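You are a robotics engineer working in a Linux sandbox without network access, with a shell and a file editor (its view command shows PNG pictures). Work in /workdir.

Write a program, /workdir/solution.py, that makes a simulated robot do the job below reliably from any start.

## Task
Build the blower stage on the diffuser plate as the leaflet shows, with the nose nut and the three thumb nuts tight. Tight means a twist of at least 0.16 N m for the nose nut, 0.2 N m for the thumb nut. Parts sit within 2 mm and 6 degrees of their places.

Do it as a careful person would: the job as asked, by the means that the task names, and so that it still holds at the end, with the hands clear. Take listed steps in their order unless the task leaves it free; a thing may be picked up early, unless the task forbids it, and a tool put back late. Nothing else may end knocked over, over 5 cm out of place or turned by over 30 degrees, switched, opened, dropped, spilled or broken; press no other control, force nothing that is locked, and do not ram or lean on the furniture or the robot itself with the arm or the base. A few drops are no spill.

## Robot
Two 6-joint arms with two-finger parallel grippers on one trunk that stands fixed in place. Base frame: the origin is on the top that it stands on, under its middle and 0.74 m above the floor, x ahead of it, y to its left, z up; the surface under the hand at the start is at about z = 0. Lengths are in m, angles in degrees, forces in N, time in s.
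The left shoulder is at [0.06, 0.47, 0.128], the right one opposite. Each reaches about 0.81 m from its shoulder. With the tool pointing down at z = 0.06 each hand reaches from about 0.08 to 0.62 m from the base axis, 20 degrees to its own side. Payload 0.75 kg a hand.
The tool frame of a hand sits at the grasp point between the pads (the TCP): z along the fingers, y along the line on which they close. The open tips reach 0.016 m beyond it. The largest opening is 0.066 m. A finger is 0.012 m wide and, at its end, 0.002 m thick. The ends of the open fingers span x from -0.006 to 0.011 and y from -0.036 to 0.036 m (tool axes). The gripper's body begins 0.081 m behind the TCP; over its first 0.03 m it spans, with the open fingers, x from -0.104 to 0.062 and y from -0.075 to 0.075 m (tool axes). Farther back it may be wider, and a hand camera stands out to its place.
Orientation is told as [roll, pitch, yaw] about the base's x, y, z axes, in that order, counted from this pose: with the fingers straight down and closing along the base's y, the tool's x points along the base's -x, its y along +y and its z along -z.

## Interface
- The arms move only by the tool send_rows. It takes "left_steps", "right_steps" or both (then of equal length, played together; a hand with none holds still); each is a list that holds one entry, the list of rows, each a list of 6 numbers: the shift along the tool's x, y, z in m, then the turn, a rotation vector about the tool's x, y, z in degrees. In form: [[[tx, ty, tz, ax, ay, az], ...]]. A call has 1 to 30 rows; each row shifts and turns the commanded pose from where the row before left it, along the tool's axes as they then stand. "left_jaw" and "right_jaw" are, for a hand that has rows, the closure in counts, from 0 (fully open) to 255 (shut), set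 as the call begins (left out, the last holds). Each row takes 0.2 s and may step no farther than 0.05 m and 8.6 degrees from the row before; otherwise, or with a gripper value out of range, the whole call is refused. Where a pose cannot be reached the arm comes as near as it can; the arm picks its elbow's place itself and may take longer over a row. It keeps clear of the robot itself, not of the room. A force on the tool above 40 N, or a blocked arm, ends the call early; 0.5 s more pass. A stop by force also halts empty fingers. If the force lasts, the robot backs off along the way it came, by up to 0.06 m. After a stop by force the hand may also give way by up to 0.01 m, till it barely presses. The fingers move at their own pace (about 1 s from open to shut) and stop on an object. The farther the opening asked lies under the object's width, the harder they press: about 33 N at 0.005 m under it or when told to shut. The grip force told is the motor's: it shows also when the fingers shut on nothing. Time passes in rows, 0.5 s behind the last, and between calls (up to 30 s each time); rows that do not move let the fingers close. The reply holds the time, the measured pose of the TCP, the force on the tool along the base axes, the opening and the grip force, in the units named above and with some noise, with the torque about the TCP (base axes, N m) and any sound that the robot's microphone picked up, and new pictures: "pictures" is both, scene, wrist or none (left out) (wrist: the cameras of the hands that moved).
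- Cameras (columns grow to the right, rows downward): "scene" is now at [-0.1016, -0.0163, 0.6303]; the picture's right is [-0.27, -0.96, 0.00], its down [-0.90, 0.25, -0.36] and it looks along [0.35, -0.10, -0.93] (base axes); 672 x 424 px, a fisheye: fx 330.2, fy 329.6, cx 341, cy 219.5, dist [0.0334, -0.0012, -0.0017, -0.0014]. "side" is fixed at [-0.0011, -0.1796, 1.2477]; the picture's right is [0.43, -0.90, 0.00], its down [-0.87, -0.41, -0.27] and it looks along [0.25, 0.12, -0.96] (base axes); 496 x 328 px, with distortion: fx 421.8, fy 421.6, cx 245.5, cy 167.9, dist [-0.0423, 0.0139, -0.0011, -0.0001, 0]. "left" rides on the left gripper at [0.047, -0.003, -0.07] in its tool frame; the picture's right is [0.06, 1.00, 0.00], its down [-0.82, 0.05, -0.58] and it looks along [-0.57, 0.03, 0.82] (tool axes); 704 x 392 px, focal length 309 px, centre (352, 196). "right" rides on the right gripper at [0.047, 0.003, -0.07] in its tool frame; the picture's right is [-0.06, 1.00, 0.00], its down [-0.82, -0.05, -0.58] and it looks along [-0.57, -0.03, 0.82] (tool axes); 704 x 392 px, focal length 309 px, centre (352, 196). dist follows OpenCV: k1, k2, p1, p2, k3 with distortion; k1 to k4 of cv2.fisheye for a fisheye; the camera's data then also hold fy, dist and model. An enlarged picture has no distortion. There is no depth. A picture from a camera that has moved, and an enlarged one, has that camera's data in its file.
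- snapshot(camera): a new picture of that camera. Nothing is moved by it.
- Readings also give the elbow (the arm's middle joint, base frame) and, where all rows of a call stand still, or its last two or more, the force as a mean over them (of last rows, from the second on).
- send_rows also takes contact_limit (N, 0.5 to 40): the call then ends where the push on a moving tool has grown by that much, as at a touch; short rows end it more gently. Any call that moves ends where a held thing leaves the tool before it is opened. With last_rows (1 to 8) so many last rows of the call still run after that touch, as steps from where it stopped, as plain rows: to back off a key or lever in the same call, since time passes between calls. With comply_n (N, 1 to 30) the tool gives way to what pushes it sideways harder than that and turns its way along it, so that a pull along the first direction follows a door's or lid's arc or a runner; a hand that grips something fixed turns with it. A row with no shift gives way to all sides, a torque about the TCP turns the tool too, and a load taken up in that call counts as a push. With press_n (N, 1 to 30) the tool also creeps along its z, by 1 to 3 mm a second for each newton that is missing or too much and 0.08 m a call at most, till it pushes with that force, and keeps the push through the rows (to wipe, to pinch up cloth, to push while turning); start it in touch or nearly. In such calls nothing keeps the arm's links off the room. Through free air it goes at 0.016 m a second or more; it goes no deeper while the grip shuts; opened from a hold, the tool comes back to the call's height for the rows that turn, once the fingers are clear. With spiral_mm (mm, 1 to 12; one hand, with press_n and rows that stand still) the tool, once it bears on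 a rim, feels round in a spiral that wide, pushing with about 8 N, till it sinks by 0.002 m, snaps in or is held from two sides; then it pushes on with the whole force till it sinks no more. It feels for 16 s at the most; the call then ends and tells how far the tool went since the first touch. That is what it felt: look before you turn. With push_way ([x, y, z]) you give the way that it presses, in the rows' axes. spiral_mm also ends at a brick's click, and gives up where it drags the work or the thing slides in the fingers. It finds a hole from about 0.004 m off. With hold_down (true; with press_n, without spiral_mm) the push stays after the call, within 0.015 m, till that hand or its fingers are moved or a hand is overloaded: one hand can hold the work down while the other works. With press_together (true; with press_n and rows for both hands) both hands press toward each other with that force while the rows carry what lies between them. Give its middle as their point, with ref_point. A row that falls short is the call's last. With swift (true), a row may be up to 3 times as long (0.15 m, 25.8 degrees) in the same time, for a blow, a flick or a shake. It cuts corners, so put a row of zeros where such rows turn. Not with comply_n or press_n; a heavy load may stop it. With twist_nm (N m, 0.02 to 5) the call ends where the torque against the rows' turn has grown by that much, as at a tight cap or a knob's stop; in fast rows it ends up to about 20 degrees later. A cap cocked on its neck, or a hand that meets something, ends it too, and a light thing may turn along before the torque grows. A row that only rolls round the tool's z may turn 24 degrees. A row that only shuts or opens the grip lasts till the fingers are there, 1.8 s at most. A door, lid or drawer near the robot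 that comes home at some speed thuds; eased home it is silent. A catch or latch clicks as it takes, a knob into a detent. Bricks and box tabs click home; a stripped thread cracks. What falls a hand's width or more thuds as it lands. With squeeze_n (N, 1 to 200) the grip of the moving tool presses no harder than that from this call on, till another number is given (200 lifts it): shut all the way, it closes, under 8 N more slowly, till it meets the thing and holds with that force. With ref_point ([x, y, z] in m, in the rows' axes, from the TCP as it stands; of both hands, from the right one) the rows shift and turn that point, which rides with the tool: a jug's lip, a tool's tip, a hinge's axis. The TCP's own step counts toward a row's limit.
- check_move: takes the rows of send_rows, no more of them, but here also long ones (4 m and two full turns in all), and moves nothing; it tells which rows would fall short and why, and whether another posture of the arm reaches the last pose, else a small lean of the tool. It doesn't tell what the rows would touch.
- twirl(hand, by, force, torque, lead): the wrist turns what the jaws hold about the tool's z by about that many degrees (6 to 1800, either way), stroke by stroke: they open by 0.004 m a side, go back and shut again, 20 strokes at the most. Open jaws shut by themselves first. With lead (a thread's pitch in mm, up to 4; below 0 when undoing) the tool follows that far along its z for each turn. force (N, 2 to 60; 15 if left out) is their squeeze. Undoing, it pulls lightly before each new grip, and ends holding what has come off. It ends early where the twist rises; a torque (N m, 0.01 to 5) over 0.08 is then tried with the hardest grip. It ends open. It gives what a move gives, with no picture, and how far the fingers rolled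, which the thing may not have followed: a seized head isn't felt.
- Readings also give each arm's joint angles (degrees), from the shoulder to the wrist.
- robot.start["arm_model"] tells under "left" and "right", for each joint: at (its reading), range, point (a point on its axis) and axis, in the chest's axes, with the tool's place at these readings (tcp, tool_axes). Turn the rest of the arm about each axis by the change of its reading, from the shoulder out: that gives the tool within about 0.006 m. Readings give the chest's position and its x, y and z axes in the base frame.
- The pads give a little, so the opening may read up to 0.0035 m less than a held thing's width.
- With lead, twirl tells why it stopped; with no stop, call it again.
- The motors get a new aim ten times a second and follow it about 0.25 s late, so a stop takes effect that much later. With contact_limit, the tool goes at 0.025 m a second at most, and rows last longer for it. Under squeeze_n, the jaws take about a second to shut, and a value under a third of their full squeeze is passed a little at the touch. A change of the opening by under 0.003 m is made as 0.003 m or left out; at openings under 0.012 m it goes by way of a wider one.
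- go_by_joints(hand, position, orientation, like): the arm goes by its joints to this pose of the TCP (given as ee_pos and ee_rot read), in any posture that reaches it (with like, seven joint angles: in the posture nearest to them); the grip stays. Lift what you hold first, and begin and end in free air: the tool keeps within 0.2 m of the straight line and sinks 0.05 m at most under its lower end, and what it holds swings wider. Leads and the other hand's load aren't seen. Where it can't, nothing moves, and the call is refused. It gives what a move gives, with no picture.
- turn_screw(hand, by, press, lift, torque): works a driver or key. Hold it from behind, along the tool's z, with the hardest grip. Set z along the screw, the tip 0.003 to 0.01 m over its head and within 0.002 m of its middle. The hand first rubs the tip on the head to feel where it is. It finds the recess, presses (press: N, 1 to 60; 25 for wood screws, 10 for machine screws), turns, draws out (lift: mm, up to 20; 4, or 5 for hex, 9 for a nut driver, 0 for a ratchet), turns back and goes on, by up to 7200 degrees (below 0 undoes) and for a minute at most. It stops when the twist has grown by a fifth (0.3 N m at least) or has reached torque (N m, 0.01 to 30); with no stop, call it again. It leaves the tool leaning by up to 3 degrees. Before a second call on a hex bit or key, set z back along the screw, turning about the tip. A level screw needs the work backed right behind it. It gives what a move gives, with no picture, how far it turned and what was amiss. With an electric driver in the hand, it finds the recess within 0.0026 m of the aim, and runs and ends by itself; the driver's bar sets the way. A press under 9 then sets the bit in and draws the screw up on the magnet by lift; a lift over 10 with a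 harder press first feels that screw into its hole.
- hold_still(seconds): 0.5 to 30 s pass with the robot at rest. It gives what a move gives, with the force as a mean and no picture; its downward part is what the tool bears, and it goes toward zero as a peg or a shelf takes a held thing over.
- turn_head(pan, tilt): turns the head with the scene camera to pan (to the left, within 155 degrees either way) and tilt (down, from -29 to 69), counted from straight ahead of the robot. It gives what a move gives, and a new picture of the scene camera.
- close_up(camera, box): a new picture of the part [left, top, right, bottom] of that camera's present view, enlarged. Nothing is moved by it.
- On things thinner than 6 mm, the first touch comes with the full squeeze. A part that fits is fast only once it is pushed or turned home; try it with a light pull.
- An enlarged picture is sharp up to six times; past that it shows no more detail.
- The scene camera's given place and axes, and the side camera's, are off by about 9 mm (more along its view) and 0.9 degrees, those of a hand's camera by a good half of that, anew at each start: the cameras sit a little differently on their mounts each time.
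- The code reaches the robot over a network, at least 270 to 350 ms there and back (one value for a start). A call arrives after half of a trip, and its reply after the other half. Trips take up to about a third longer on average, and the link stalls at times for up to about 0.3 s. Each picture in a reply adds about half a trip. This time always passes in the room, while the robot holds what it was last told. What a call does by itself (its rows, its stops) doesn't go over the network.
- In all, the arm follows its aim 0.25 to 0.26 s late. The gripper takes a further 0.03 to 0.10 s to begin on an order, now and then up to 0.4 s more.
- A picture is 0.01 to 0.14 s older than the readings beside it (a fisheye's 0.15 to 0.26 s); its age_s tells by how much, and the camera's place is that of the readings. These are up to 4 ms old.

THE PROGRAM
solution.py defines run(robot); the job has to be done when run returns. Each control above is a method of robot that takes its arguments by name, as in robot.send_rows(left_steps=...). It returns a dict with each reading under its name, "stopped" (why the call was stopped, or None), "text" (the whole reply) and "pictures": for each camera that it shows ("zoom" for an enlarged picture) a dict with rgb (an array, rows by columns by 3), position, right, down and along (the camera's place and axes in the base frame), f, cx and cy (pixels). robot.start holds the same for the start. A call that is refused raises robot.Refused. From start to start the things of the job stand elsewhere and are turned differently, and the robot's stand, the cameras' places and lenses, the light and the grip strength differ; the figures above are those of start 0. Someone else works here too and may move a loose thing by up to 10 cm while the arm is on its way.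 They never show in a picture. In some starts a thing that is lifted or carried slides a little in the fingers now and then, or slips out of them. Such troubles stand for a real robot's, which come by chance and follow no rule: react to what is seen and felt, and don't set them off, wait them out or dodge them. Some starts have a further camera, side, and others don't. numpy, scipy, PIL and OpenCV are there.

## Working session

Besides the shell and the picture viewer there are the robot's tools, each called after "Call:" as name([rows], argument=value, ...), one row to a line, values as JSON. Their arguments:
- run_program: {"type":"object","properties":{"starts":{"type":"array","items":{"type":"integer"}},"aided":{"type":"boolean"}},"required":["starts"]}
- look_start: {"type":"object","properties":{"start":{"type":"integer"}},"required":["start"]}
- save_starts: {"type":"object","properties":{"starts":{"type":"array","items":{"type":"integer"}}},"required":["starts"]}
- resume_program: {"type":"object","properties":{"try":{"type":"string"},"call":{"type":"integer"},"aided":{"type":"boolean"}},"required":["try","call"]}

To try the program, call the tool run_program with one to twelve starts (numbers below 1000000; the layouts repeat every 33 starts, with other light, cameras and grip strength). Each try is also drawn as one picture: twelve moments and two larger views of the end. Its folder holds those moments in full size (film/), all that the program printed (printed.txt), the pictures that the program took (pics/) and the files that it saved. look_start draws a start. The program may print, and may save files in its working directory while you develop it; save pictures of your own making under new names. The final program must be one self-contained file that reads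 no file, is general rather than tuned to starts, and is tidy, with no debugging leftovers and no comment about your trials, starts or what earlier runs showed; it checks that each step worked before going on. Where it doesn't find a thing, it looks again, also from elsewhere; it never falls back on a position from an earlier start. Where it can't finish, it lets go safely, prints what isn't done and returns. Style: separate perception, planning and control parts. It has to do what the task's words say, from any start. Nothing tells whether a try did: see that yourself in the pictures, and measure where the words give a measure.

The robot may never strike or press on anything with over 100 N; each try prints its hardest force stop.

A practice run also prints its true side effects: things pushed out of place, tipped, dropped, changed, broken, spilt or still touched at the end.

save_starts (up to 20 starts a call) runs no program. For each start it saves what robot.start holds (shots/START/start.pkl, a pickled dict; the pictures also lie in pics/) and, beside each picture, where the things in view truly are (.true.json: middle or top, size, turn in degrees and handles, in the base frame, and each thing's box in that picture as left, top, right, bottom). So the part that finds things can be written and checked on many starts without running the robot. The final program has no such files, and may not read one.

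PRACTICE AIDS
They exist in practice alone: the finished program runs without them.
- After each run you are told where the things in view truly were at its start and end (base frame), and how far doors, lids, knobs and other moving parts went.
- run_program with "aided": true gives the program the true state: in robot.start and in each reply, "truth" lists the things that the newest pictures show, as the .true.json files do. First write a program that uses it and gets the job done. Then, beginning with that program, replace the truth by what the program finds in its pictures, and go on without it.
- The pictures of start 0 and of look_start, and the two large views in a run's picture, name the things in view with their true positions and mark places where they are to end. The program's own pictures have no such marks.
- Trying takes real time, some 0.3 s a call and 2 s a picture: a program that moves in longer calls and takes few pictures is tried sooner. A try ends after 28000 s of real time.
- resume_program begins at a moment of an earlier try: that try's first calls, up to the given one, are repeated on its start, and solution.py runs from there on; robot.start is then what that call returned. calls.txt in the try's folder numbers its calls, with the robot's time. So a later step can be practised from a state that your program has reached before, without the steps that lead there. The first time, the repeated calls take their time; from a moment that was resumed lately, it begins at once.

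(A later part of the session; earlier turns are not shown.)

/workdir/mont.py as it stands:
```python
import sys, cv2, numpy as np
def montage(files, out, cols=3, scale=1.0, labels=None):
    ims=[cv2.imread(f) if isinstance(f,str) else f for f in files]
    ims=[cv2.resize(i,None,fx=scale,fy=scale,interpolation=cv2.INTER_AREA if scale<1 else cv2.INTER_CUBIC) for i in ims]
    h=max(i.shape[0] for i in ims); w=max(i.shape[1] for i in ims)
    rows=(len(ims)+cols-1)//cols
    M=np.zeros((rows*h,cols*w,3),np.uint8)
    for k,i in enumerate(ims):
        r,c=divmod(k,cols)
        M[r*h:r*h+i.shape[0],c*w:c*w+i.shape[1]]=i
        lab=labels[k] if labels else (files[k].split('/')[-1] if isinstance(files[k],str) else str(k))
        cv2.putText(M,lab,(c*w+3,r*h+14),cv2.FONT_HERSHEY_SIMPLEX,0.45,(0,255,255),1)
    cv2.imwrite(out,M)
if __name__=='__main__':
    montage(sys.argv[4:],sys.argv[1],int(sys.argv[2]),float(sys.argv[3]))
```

View /workdir/v/a.png

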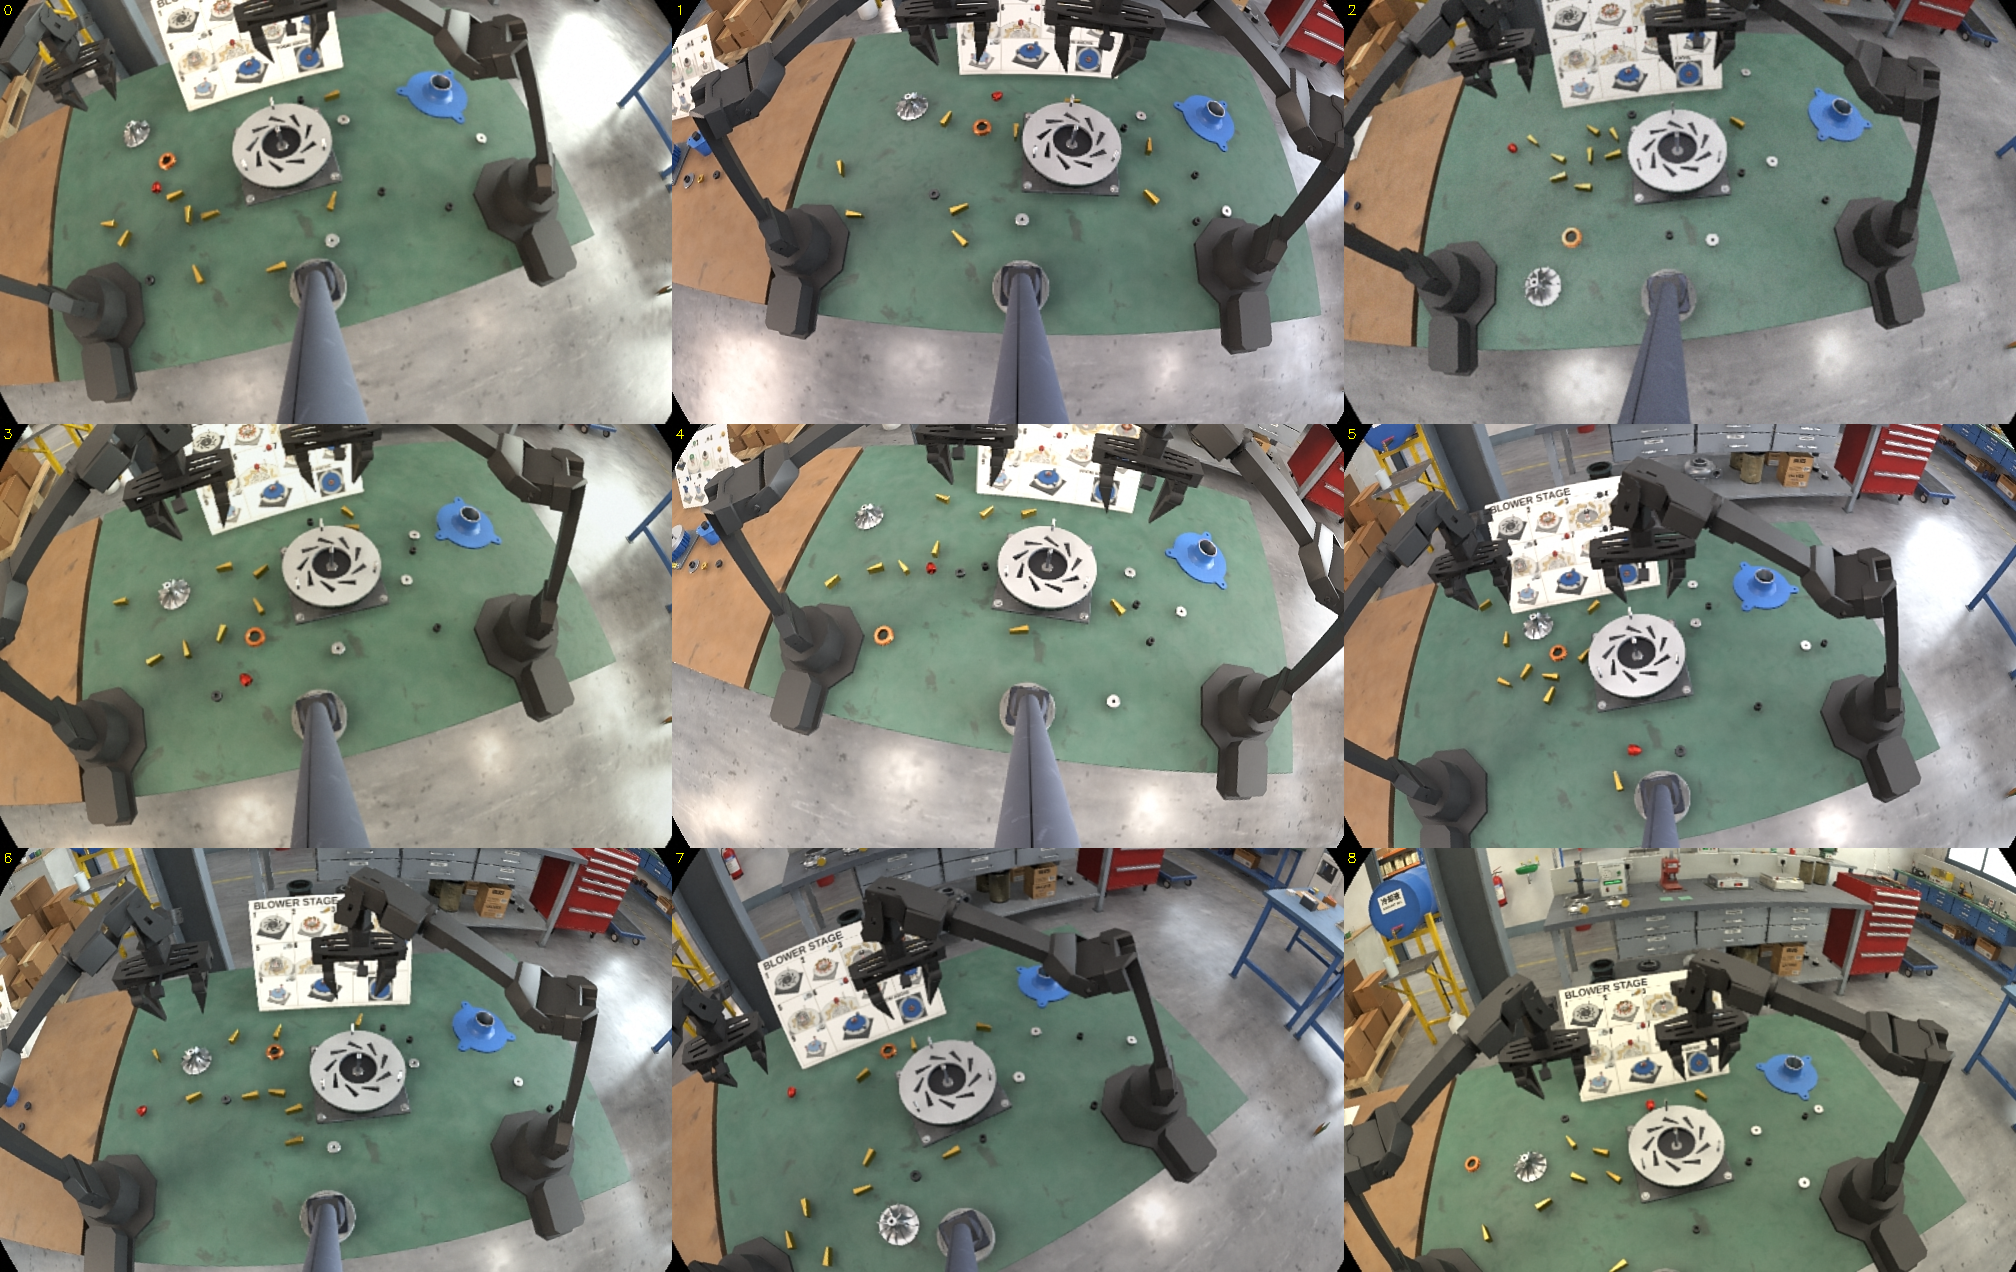

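```bash
cd /workdir; cat > solution.py <<'EOF'
import numpy as np, cv2, pickle
from scipy.spatial.transform import Rotation as Rot
R0=np.diag([-1.,1,-1])
def R_of(rpy): return Rot.from_euler('xyz',rpy,degrees=True).as_matrix()@R0
def run(robot):
    s=robot.start
    r=robot.go_by_joints(hand='left',position=[0.2,0.5,0.25],orientation=[0,0,0])
    print(r['text'])
    r=robot.go_by_joints(hand='right',position=[0.2,-0.5,0.25],orientation=[0,0,0])
    print(r['text'])
    r=robot.turn_head(pan=0,tilt=45)
    print(r['text'])
    p=r['pictures']['scene']
    print({k:v for k,v in p.items() if k!='rgb'})
    for box in ([220,100,420,280],[220,110,320,190],[310,110,410,190],[220,180,320,260],[310,180,410,260]):
        r=robot.close_up(camera='scene',box=box)
        print(r['text'], {k:(v if k!='rgb' else v.shape) for k,v in r['pictures']['zoom'].items()})
    r=robot.turn_head(pan=0,tilt=62)
    for box in ([280,110,420,250],):
        r=robot.close_up(camera='scene',box=box)
    r=robot.go_by_joints(hand='right',position=[0.42,0.05,0.22],orientation=[0,-20,0])
    print(r['text'])
    r=robot.snapshot(camera='right')
    print(r['text'])
    for box in ([176,0,528,196],[250,100,450,250]):
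        r=robot.close_up(camera='right',box=box)
        print(r['text'], {k:(v if k!='rgb' else v.shape) for k,v in r['pictures']['zoom'].items()})
EOF
```

```text
(no output)
```

Call:
run_program(starts=[0], aided=true)

```text
start 0: the program crashed; ended at 11 s after 11 calls; force stops 0; side effects: none; picture: runs/004_start0/film.png
truly, at the start (base frame, m): diffuser vane middle [0.275, 0.259, 0.011], turned 97.0 degrees; diffuser vane middle [0.163, -0.071, 0.011], turned 149.0 degrees; diffuser vane middle [0.205, 0.182, 0.011], turned 92.0 degrees; diffuser vane middle [0.257, 0.445, 0.011], turned -103.0 degrees; diffuser vane middle [0.059, 0.068, 0.011], turned -85.0 degrees; diffuser vane middle [0.218, 0.232, 0.011], turned -6.0 degrees; diffuser vane middle [0.209, 0.397, 0.011], turned 137.0 degrees; diffuser vane middle [0.436, -0.143, 0.011], turned -77.0 degrees; diffuser vane middle [0.086, 0.226, 0.011], turned -164.0 degrees; shaft collar middle [0.102, 0.343, 0.005], turned -175.0 degrees; labyrinth seal middle [0.381, 0.28, 0.006], turned 106.0 degrees; stage impeller middle [0.505, 0.375, 0.023], turned 130.0 degrees; inlet shroud middle [0.397, -0.417, 0.023], turned -137.0 degrees; spacer sleeve middle [0.158, -0.174, 0.008], turned 70.0 degrees; spacer sleeve middle [0.087, -0.3, 0.008], turned -27.0 degrees; spacer sleeve middle [0.45, -0.068, 0.008], turned -170.0 degrees
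truly, at the end (base frame, m): diffuser vane middle [0.275, 0.259, 0.011], turned 97.0 degrees; diffuser vane middle [0.163, -0.071, 0.011], turned 149.0 degrees; diffuser vane middle [0.205, 0.182, 0.011], turned 92.0 degrees; diffuser vane middle [0.257, 0.445, 0.011], turned -103.0 degrees; diffuser vane middle [0.059, 0.068, 0.011], turned -85.0 degrees; diffuser vane middle [0.218, 0.232, 0.011], turned -6.0 degrees; diffuser vane middle [0.209, 0.397, 0.011], turned 137.0 degrees; diffuser vane middle [0.436, -0.143, 0.011], turned -77.0 degrees; diffuser vane middle [0.086, 0.226, 0.011], turned -164.0 degrees; shaft collar middle [0.102, 0.343, 0.005], turned -175.0 degrees; labyrinth seal middle [0.381, 0.28, 0.006], turned 106.0 degrees; stage impeller middle [0.505, 0.375, 0.023], turned 130.0 degrees; inlet shroud middle [0.397, -0.417, 0.023], turned -137.0 degrees; spacer sleeve middle [0.158, -0.174, 0.008], turned 70.0 degrees; spacer sleeve middle [0.087, -0.3, 0.008], turned -27.0 degrees; spacer sleeve middle [0.45, -0.068, 0.008], turned -170.0 degrees
e+00,  0.e+00]), 'down': array([-7.081e-01, -5.000e-04, -7.062e-01]), 'along': array([ 7.062e-01,  5.000e-04, -7.081e-01]), 'f': 330.2, 'cx': 341.0, 'cy': 219.5, 'fy': 329.6, 'dist': array([ 0.0334, -0.0012, -0.0017, -0.0014]), 'model': 'fisheye', 'age_s': 0.186}
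3.12 times; it has an f, cx and cy of its own {'position': array([-0.0697,  0.    ,  0.6619]), 'right': array([ 8.e-04, -1.e+00,  0.e+00]), 'down': array([-7.080e-01, -5.000e-04, -7.062e-01]), 'along': array([ 7.062e-01,  5.000e-04, -7.080e-01]), 'f': 1030.2, 'cx': 410.4, 'cy': 439.4, 'age_s': 0.197, 'rgb': (672, 672, 3)}
6.13 times; it has an f, cx and cy of its own {'position': array([-0.0697,  0.    ,  0.6619]), 'right': array([ 8.e-04, -1.e+00,  0.e+00]), 'down': array([-7.080e-01, -5.000e-04, -7.062e-01]), 'along': array([ 7.062e-01,  5.000e-04, -7.080e-01]), 'f': 2024.4, 'cx': 801.2, 'cy': 789.9, 'age_s': 0.209, 'rgb': (672, 672, 3)}
6.43 times; it has an f, cx and cy of its own {'position': array([-0.0697,  0.    ,  0.6619]), 'right': array([ 8.e-04, -1.e+00,  0.e+00]), 'down': array([-7.080e-01, -5.000e-04, -7.062e-01]), 'along': array([ 7.062e-01,  5.000e-04, -7.080e-01]), 'f': 2124.5, 'cx': 206.8, 'cy': 801.4, 'age_s': 0.196, 'rgb': (672, 672, 3)}
6.36 times; it has an f, cx and cy of its own {'position': array([-0.0697,  0.    ,  0.6619]), 'right': array([ 8.e-04, -1.e+00,  0.e+00]), 'down': array([-7.080e-01, -5.000e-04, -7.062e-01]), 'along': array([ 7.062e-01,  5.000e-04, -7.080e-01]), 'f': 2100.7, 'cx': 806.0, 'cy': 332.6, 'age_s': 0.197, 'rgb': (672, 672, 3)}
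6.62 times; it has an f, cx and cy of its own {'position': array([-0.0697,  0.    ,  0.6619]), 'right': array([ 8.e-04, -1.e+00,  0.e+00]), 'down': array([-7.080e-01, -5.000e-04, -7.062e-01]), 'along': array([ 7.062e-01,  5.000e-04, -7.080e-01]), 'f': 2186.2, 'cx': 206.9, 'cy': 332.4, 'age_s': 0.185, 'rgb': (672, 672, 3)}
Traceback (most recent call last):
  File "solution.py", line 21, in run
    r=robot.go_by_joints(hand='right',position=[0.42,0.05,0.22],orientation=[0,-20,0])
Refused: it found no way there; nothing moved
```

```bash
cd /workdir; ls -R runs/004_start0; cat runs/004_start0/printed.txt | head -70; cat runs/004_start0/calls.txt
```

```text
runs/004_start0:
calls.txt
film
film.png
pics
printed.txt
solution.py

runs/004_start0/film:
00_0s.png
01_0s.png
02_6s.png
03_6s.png
04_6s.png
05_6s.png
06_10s.png
07_10s.png
08_10s.png
09_10s.png
10_11s.png
11_11s.png

runs/004_start0/pics:
000_left.json
000_left.png
000_right.json
000_right.png
000_scene.json
000_scene.png
000_side.json
000_side.png
003_scene.json
003_scene.png
004_zoom.json
004_zoom.png
005_zoom.json
005_zoom.png
006_zoom.json
006_zoom.png
007_zoom.json
007_zoom.png
008_zoom.json
008_zoom.png
009_scene.json
009_scene.png
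010_zoom.json
010_zoom.png
clock: 1.7
left_ee_pos: [0.2033, 0.5006, 0.2491]
left_ee_rot: [0.0, 0.6, -0.2]
left_wrist_force: [5.2, 0.1, 4.2]
left_ft_torque: [0.09, -0.25, 0.03]
left_opening: 0.066
left_grasp_force: 0.0
left_joint angles: [-11.9, -39.9, 0.0, 119.8, -0.1, 100.7, -12.2]
left_elbow: [-0.084, 0.4401, 0.3961]
right_ee_pos: [0.3482, -0.0676, 0.2544]
right_ee_rot: [-0.9, 0.6, 0.1]
right_wrist_force: [5.1, 7.7, 4.9]
right_ft_torque: [-0.16, 0.11, -0.01]
right_opening: 0.066
right_grasp_force: 0.1
right_joint angles: [54.4, 35.3, 0.0, 32.1, 0.0, 113.7, 54.2]
right_elbow: [0.1891, -0.2899, 0.339]
chest position: [-0.0, -0.0, 0.128]
chest axes: [[1.0, 0.0001, 0.0], [-0.0001, 1.0, 0.0], [0.0, 0.0, 1.0]]
head pan, tilt: [-15.6, 68.8]
clock: 4.4
left_ee_pos: [0.2025, 0.5008, 0.2481]
left_ee_rot: [-0.1, 0.7, -0.1]
left_wrist_force: [5.5, 0.4, 3.4]
left_ft_torque: [0.06, -0.16, 0.03]
left_opening: 0.066
left_grasp_force: 0.1
left_joint angles: [-12.1, -40.0, 0.0, 120.1, -0.1, 100.7, -12.3]
left_elbow: [-0.0842, 0.439, 0.3961]
right_ee_pos: [0.2014, -0.4998, 0.2496]
right_ee_rot: [0.3, 0.9, 0.0]
right_wrist_force: [3.9, -0.3, 5.7]
right_ft_torque: [0.12, 0.2, -0.05]
right_opening: 0.066
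right_grasp_force: 0.0
right_joint angles: [-12.0, -40.0, 0.0, 119.8, 0.1, 101.1, -12.0]
right_elbow: [-0.084, -0.4388, 0.396]
chest position: [-0.0, -0.0, 0.128]
chest axes: [[1.0, 0.0, 0.0], [0.0, 1.0, 0.0], [0.0, 0.0, 1.0]]
head pan, tilt: [-15.6, 68.8]
clock: 6.0
left_ee_pos: [0.2022, 0.5008, 0.2479]
left_ee_rot: [-0.1, 0.8, -0.1]
left_wrist_force: [4.4, 0.9, 3.2]
left_ft_torque: [0.06, -0.1, 0.02]
left_opening: 0.066
left_grasp_force: 0.0
left_joint angles: [-12.1, -40.0, 0.0, 120.1, -0.1, 100.7, -12.3]
left_elbow: [-0.0842, 0.439, 0.3961]
right_ee_pos: [0.2013, -0.4997, 0.2487]
right_ee_rot: [0.3, 0.9, -0.1]
right_wrist_force: [4.5, -0.4, 5.1]
right_ft_torque: [0.07, 0.2, 0.0]
right_opening: 0.066
right_grasp_force: 0.1
right_joint angles: [-12.0, -40.1, 0.0, 120.1, 0.1, 101.0, -12.0]
right_elbow: [-0.0849, -0.439, 0.3961]
chest position: [-0.0, -0.0, 0.128]
chest axes: [[1.0, 0.0, 0.0], [0.0, 1.0, 0.0], [0.0, 0.0, 1.0]]
head pan, tilt: [0.0, 45.1]
{'position': array([-0.0697,  0.    ,  0.6619]), 'right': array([ 7.e-04, -1.e+00,  0.e+00]), 'down': array([-7.081e-01, -5.000e-04, -7.062e-01]), 'along': array([ 7.062e-01,  5.000e-04, -7.081e-01]), 'f': 330.2, 'cx': 341.0, 'cy': 219.5, 'fy': 329.6, 'dist': array([ 0.0334, -0.0012, -0.0017, -0.0014]), 'model': 'fisheye', 'age_s': 0.186}
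3.12 times; it has an f, cx and cy of its own {'position': array([-0.0697,  0.    ,  0.6619]), 'right': array([ 8.e-04, -1.e+00,  0.e+00]), 'down': array([-7.080e-01, -5.000e-04, -7.062e-01]), 'along': array([ 7.062e-01,  5.000e-04, -7.080e-01]), 'f': 1030.2, 'cx': 410.4, 'cy': 439.4, 'age_s': 0.197, 'rgb': (672, 672, 3)}
6.13 times; it has an f, cx and cy of its own {'position': array([-0.0697,  0.    ,  0.6619]), 'right': array([ 8.e-04, -1.e+00,  0.e+00]), 'down': array([-7.080e-01, -5.000e-04, -7.062e-01]), 'along': array([ 7.062e-01,  5.000e-04, -7.080e-01]), 'f': 2024.4, 'cx': 801.2, 'cy': 789.9, 'age_s': 0.209, 'rgb': (672, 672, 3)}
6.43 times; it has an f, cx and cy of its own {'position': array([-0.0697,  0.    ,  0.6619]), 'right': array([ 8.e-04, -1.e+00,  0.e+00]), 'down': array([-7.080e-01, -5.000e-04, -7.062e-01]), 'along': array([ 7.062e-01,  5.000e-04, -7.080e-01]), 'f': 2124.5, 'cx': 206.8, 'cy': 801.4, 'age_s': 0.196, 'rgb': (672, 672, 3)}
6.36 times; it has an f, cx and cy of its own {'position': array([-0.0697,  0.    ,  0.6619]), 'right': array([ 8.e-04, -1.e+00,  0.e+00]), 'down': array([-7.080e-01, -5.000e-04, -7.062e-01]), 'along': array([ 7.062e-01,  5.000e-04, -7.080e-01]), 'f': 2100.7, 'cx': 806.0, 'cy': 332.6, 'age_s': 0.197, 'rgb': (672, 672, 3)}
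6.62 times; it has an f, cx and cy of its own {'position': array([-0.0697,  0.    ,  0.6619]), 'right': array([ 8.e-04, -1.e+00,  0.e+00]), 'down': array([-7.080e-01, -5.000e-04, -7.062e-01]), 'along': array([ 7.062e-01,  5.000e-04, -7.080e-01]), 'f': 2186.2, 'cx': 206.9, 'cy': 332.4, 'age_s': 0.185, 'rgb': (672, 672, 3)}
Traceback (most recent call last):
1 1.7 s go_by_joints
2 4.4 s go_by_joints
3 6.0 s turn_head
4 6.5 s close_up
5 7.0 s close_up
6 7.5 s close_up
7 7.9 s close_up
8 8.4 s close_up
9 10.1 s turn_head
10 10.6 s close_up
```

View /workdir/runs/004_start0/film.png

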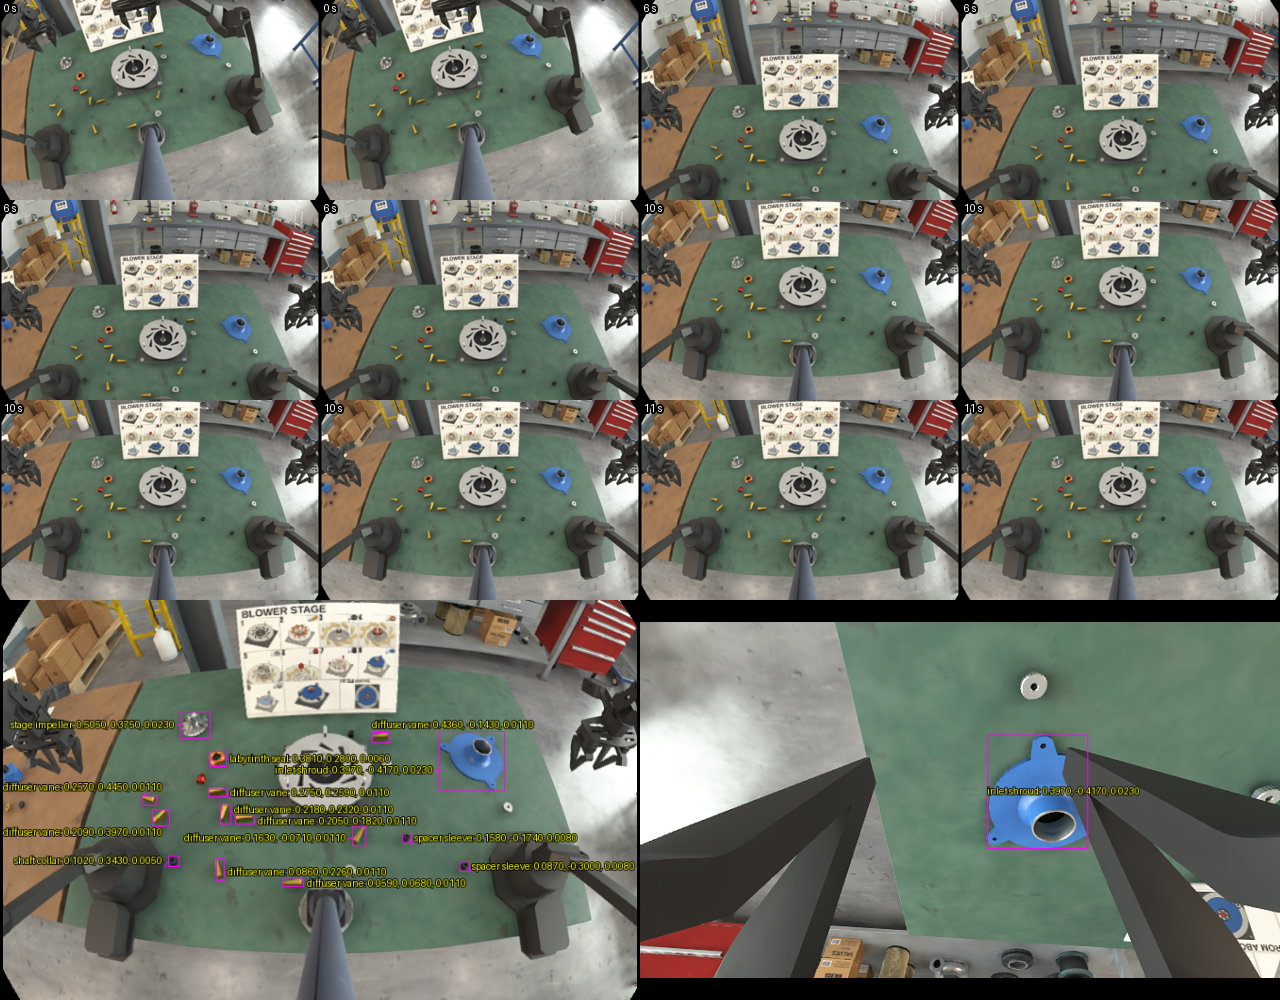

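```bash
cd /workdir; python3 mont.py v/a.png 2 1.0 runs/004_start0/pics/00{5,6,7,8}_zoom.png
```

```text
(no output)
```

View /workdir/v/a.png

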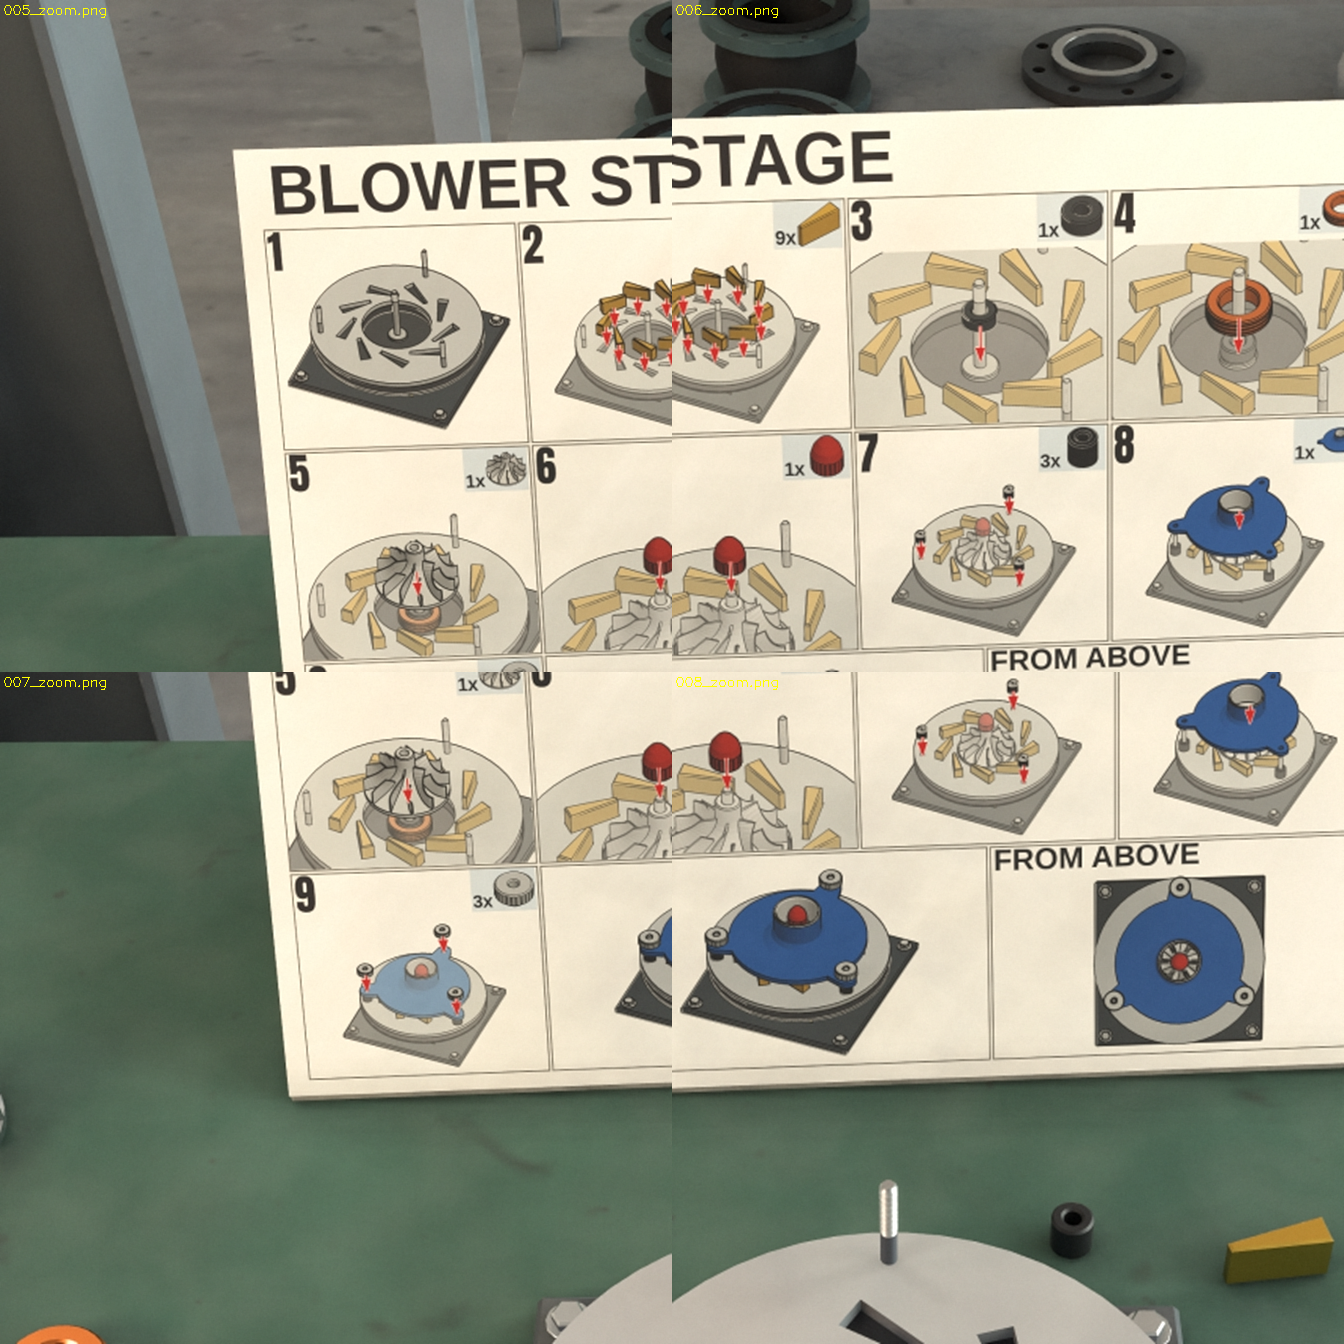

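View /workdir/runs/004_start0/pics/010_zoom.png

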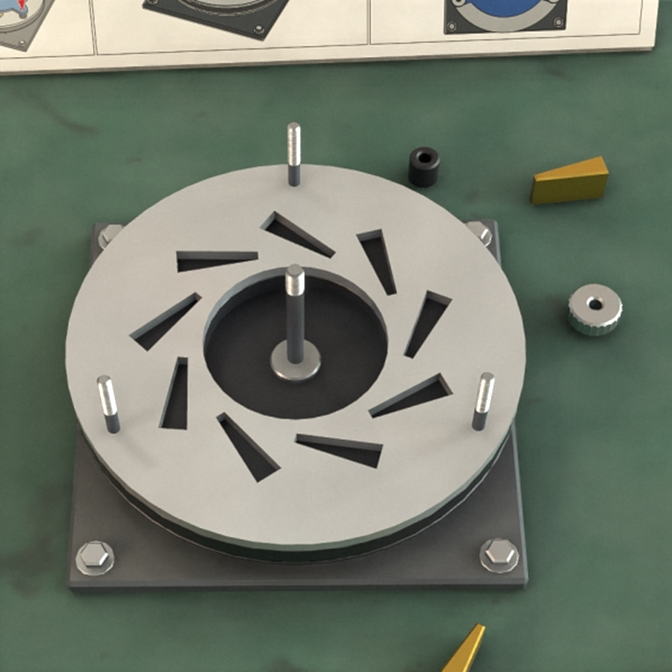

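```bash
cd /workdir
mkdir -p dev; cat > dev/xlib.py <<'EOF'
import numpy as np, cv2, pickle, time
from scipy.spatial.transform import Rotation as Rot
np.set_printoptions(precision=4,suppress=True,linewidth=200)
R0=np.diag([-1.,1,-1])
def R_of(rpy): return Rot.from_euler('xyz',rpy,degrees=True).as_matrix()@R0
def rpy_of(R): return Rot.from_matrix(R@R0).as_euler('xyz',degrees=True)
class Log:
    def __init__(s,robot):
        s.r=robot; s.log=[('start',{},s.strip(robot.start))]; s.last=robot.start; s.Refused=robot.Refused
    def strip(s,r):
        d=dict(r); d['pictures']={c:{k:v for k,v in p.items() if k!='rgb'} for c,p in r.get('pictures',{}).items()}
        return d
    def __getattr__(s,name):
        def f(**k):
            r=getattr(s.r,name)(**k)
            s.log.append((name,k,s.strip(r)))
            if 'left_ee_pos' in r: s.last=r
            return r
        return f
    def save(s): pickle.dump(s.log,open('log.pkl','wb'))
    def pose(s,h): return np.array(s.last[h+'_ee_pos']),R_of(s.last[h+'_ee_rot'])
    def rel(s,h,dps,drs=None,**k):
        p,R=s.pose(h)
        rows=[]
        for i,dp in enumerate(dps):
            dr=np.zeros(3) if drs is None else np.array(drs[i],float)
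            rows.append([float(x) for x in list(R.T@np.array(dp,float))+list(R.T@dr)])
            R=Rot.from_rotvec(dr,degrees=True).as_matrix()@R
        return s.send_rows(**{h+'_steps':[rows]},**k)
    def goto(s,h,pos,rpy,step=0.03,astep=7,still=1,**k):
        p,R=s.pose(h)
        dp=np.array(pos)-p; dr=Rot.from_matrix(R_of(rpy)@R.T).as_rotvec(degrees=True)
        n=int(max(1,np.ceil(np.linalg.norm(dp)/step),np.ceil(np.linalg.norm(dr)/astep)))
        assert n+still<=30,n
        return s.rel(h,[dp/n]*n+[np.zeros(3)]*still,[dr/n]*n+[np.zeros(3)]*still,**k)
    def show(s,h,tag=''):
        r=s.last
        print(tag,r['clock'],r[h+'_ee_pos'],r[h+'_ee_rot'],'F',r[h+'_wrist_force'],'T',r[h+'_ft_torque'],'q',r[h+'_joint angles'],r[h+'_opening'],r[h+'_grasp_force'],r['stopped'])
EOF
cat > dev/e1.py <<'EOF'
def run(robot):
    L=Log(robot)
    try: main(L)
    finally: L.save()
def main(L):
    h='right'
    L.go_by_joints(hand='left',position=[0.2,0.5,0.25],orientation=[0,0,0])
    L.goto(h,[0.30,-0.06,0.14],[0,0,0]); L.show(h,'a')
    print(L.last['text'])
    for i in range(3):
        L.rel(h,[[0,0,0]]); L.show(h,'still')
    for ax in range(3):
        for sg in (1,-1,1):
            for i in range(7):
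                d=np.zeros(3); d[ax]=0.001*sg
                L.rel(h,[d]); L.show(h,f'ax{ax} {sg:+d}')
    for i in range(3):
        L.hold_still(seconds=2); L.show(h,'still')
    for pos,rpy in [([0.30,-0.06,0.14],[0,0,0]),([0.27,-0.03,0.18],[0,0,0]),([0.30,-0.06,0.14],[0,0,45]),([0.32,-0.08,0.14],[0,0,90]),([0.36,-0.06,0.14],[0,0,135]),([0.38,-0.03,0.14],[0,0,180]),([0.30,-0.06,0.14],[0,0,60]),([0.30,-0.0,0.14],[0,0,-45]),([0.32,0.0,0.14],[0,0,-90])]:
        L.goto(h,pos,rpy,still=2); L.show(h,str(pos)+str(rpy))
        L.close_up(camera=h,box=[176,0,528,196])
        L.snapshot(camera=h)
EOF
cat dev/xlib.py dev/e1.py > solution.py
```

```text
(no output)
```

Call:
run_program(starts=[0])

```text
start 0: the program ran to its end; ended at 113 s after 98 calls; force stops 0; side effects: none; picture: runs/005_start0/film.png
truly, at the start (base frame, m): diffuser vane middle [0.275, 0.259, 0.011], turned 97.0 degrees; diffuser vane middle [0.163, -0.071, 0.011], turned 149.0 degrees; diffuser vane middle [0.205, 0.182, 0.011], turned 92.0 degrees; diffuser vane middle [0.257, 0.445, 0.011], turned -103.0 degrees; diffuser vane middle [0.059, 0.068, 0.011], turned -85.0 degrees; diffuser vane middle [0.218, 0.232, 0.011], turned -6.0 degrees; diffuser vane middle [0.209, 0.397, 0.011], turned 137.0 degrees; diffuser vane middle [0.436, -0.143, 0.011], turned -77.0 degrees; diffuser vane middle [0.086, 0.226, 0.011], turned -164.0 degrees; shaft collar middle [0.102, 0.343, 0.005], turned -175.0 degrees; labyrinth seal middle [0.381, 0.28, 0.006], turned 106.0 degrees; stage impeller middle [0.505, 0.375, 0.023], turned 130.0 degrees; inlet shroud middle [0.397, -0.417, 0.023], turned -137.0 degrees; spacer sleeve middle [0.158, -0.174, 0.008], turned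 70.0 degrees; spacer sleeve middle [0.087, -0.3, 0.008], turned -27.0 degrees; spacer sleeve middle [0.45, -0.068, 0.008], turned -170.0 degrees
truly, at the end (base frame, m): diffuser vane middle [0.275, 0.259, 0.011], turned 97.0 degrees; diffuser vane middle [0.163, -0.071, 0.011], turned 149.0 degrees; diffuser vane middle [0.205, 0.182, 0.011], turned 92.0 degrees; diffuser vane middle [0.257, 0.445, 0.011], turned -103.0 degrees; diffuser vane middle [0.059, 0.068, 0.011], turned -85.0 degrees; diffuser vane middle [0.218, 0.232, 0.011], turned -6.0 degrees; diffuser vane middle [0.209, 0.397, 0.011], turned 137.0 degrees; diffuser vane middle [0.436, -0.143, 0.011], turned -77.0 degrees; diffuser vane middle [0.086, 0.226, 0.011], turned -164.0 degrees; shaft collar middle [0.102, 0.343, 0.005], turned -175.0 degrees; labyrinth seal middle [0.381, 0.28, 0.006], turned 106.0 degrees; stage impeller middle [0.505, 0.375, 0.023], turned 130.0 degrees; inlet shroud middle [0.397, -0.417, 0.023], turned -137.0 degrees; spacer sleeve middle [0.158, -0.174, 0.008], turned 70.0 degrees; spacer sleeve middle [0.087, -0.3, 0.008], turned -27.0 degrees; nose nut middle [0.316, 0.308, 0.011], turned -64.0 degrees
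.4, 0.0] F [-3.0, -4.4, -2.2] T [0.21, -0.15, 0.02] q [59.3, 25.7, 0.0, 68.9, -0.1, 85.0, 59.3] 0.066 0.0 None
ax2 +1 69.4 [0.3068, -0.0538, 0.149] [0.1, -0.3, 0.0] F [-5.9, -8.4, -3.2] T [0.18, -0.15, 0.02] q [59.4, 25.7, 0.0, 68.8, -0.1, 85.3, 59.3] 0.066 0.1 None
ax2 +1 70.4 [0.307, -0.0543, 0.1492] [0.0, -0.2, 0.0] F [-5.0, -6.9, -3.2] T [0.21, -0.06, 0.0] q [59.4, 25.7, 0.0, 68.7, -0.1, 85.4, 59.3] 0.066 0.0 None
still 73.2 [0.3068, -0.0537, 0.15] [0.1, -0.2, 0.0] F [-4.2, -6.4, -3.0] T [0.16, -0.06, 0.04] q [59.4, 25.7, 0.0, 68.6, -0.1, 85.5, 59.3] 0.066 0.1 None
still 76.0 [0.3069, -0.0534, 0.1504] [0.1, -0.3, 0.0] F [-3.0, -3.9, -2.6] T [0.14, -0.08, 0.03] q [59.4, 25.8, 0.0, 68.5, -0.1, 85.5, 59.3] 0.066 0.1 None
still 78.8 [0.307, -0.0535, 0.1507] [0.2, -0.3, 0.0] F [-1.7, -3.6, -1.6] T [0.14, -0.02, -0.01] q [59.4, 25.8, 0.0, 68.4, -0.1, 85.6, 59.3] 0.066 0.1 None
[0.3, -0.06, 0.14][0, 0, 0] 80.2 [0.3027, -0.0594, 0.1311] [-1.0, 0.5, -0.1] F [6.2, 10.4, 1.2] T [-0.23, 0.05, 0.03] q [59.4, 25.7, 0.0, 72.2, 0.0, 83.2, 59.4] 0.066 0.1 None
[0.27, -0.03, 0.18][0, 0, 0] 83.0 [0.2678, -0.0323, 0.184] [0.5, -0.2, 0.0] F [-1.9, -5.2, -3.4] T [0.03, 0.04, 0.0] q [64.6, 25.5, 0.0, 62.5, 0.1, 91.5, 64.5] 0.066 0.1 None
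[0.3, -0.06, 0.14][0, 0, 45] 86.6 [0.299, -0.057, 0.134] [-0.3, 0.7, 45.1] F [4.2, 10.2, 0.7] T [-0.12, 0.0, 0.0] q [60.0, 25.4, 0.0, 72.2, -0.1, 83.2, 14.8] 0.066 0.1 None
[0.32, -0.08, 0.14][0, 0, 90] 90.2 [0.3196, -0.0795, 0.1391] [0.1, -0.2, 90.1] F [3.9, 7.3, -1.5] T [0.12, -0.2, 0.02] q [56.3, 22.9, 0.0, 75.2, 0.2, 81.8, -33.9] 0.066 0.0 None
[0.36, -0.06, 0.14][0, 0, 135] 93.7 [0.3583, -0.0637, 0.1542] [-1.3, -0.4, 134.7] F [-3.6, -4.0, 0.0] T [-0.16, 0.13, -0.03] q [53.6, 29.5, 0.0, 61.6, 0.2, 87.5, -81.1] 0.066 0.0 None
[0.38, -0.03, 0.14][0, 0, 180] 97.3 [0.3824, -0.0299, 0.1405] [-0.1, 0.0, 179.6] F [-9.8, -15.0, -4.2] T [0.22, -0.05, -0.02] q [53.8, 42.7, 0.0, 41.2, 0.0, 96.0, -125.9] 0.066 0.1 None
[0.3, -0.06, 0.14][0, 0, 60] 103.0 [0.3016, -0.059, 0.1252] [-0.2, 1.9, 61.0] F [7.1, 11.2, 1.1] T [-0.2, 0.04, 0.04] q [59.7, 26.5, 0.0, 72.2, -0.2, 83.3, -1.4] 0.066 0.1 None
[0.3, -0.0, 0.14][0, 0, -45] 108.4 [0.2995, -0.0017, 0.1562] [1.8, 0.4, -45.0] F [-5.4, -14.1, -4.6] T [0.24, -0.06, 0.0] q [63.0, 34.7, 0.0, 52.4, -0.1, 91.1, 108.0] 0.066 0.0 None
[0.32, 0.0, 0.14][0, 0, -90] 112.0 [0.3173, 0.0012, 0.1402] [0.1, -0.2, -90.1] F [-4.4, -9.6, -1.8] T [-0.07, 0.0, 0.05] q [61.4, 39.8, 0.0, 46.4, -0.2, 93.8, 151.4] 0.066 0.1 None
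```

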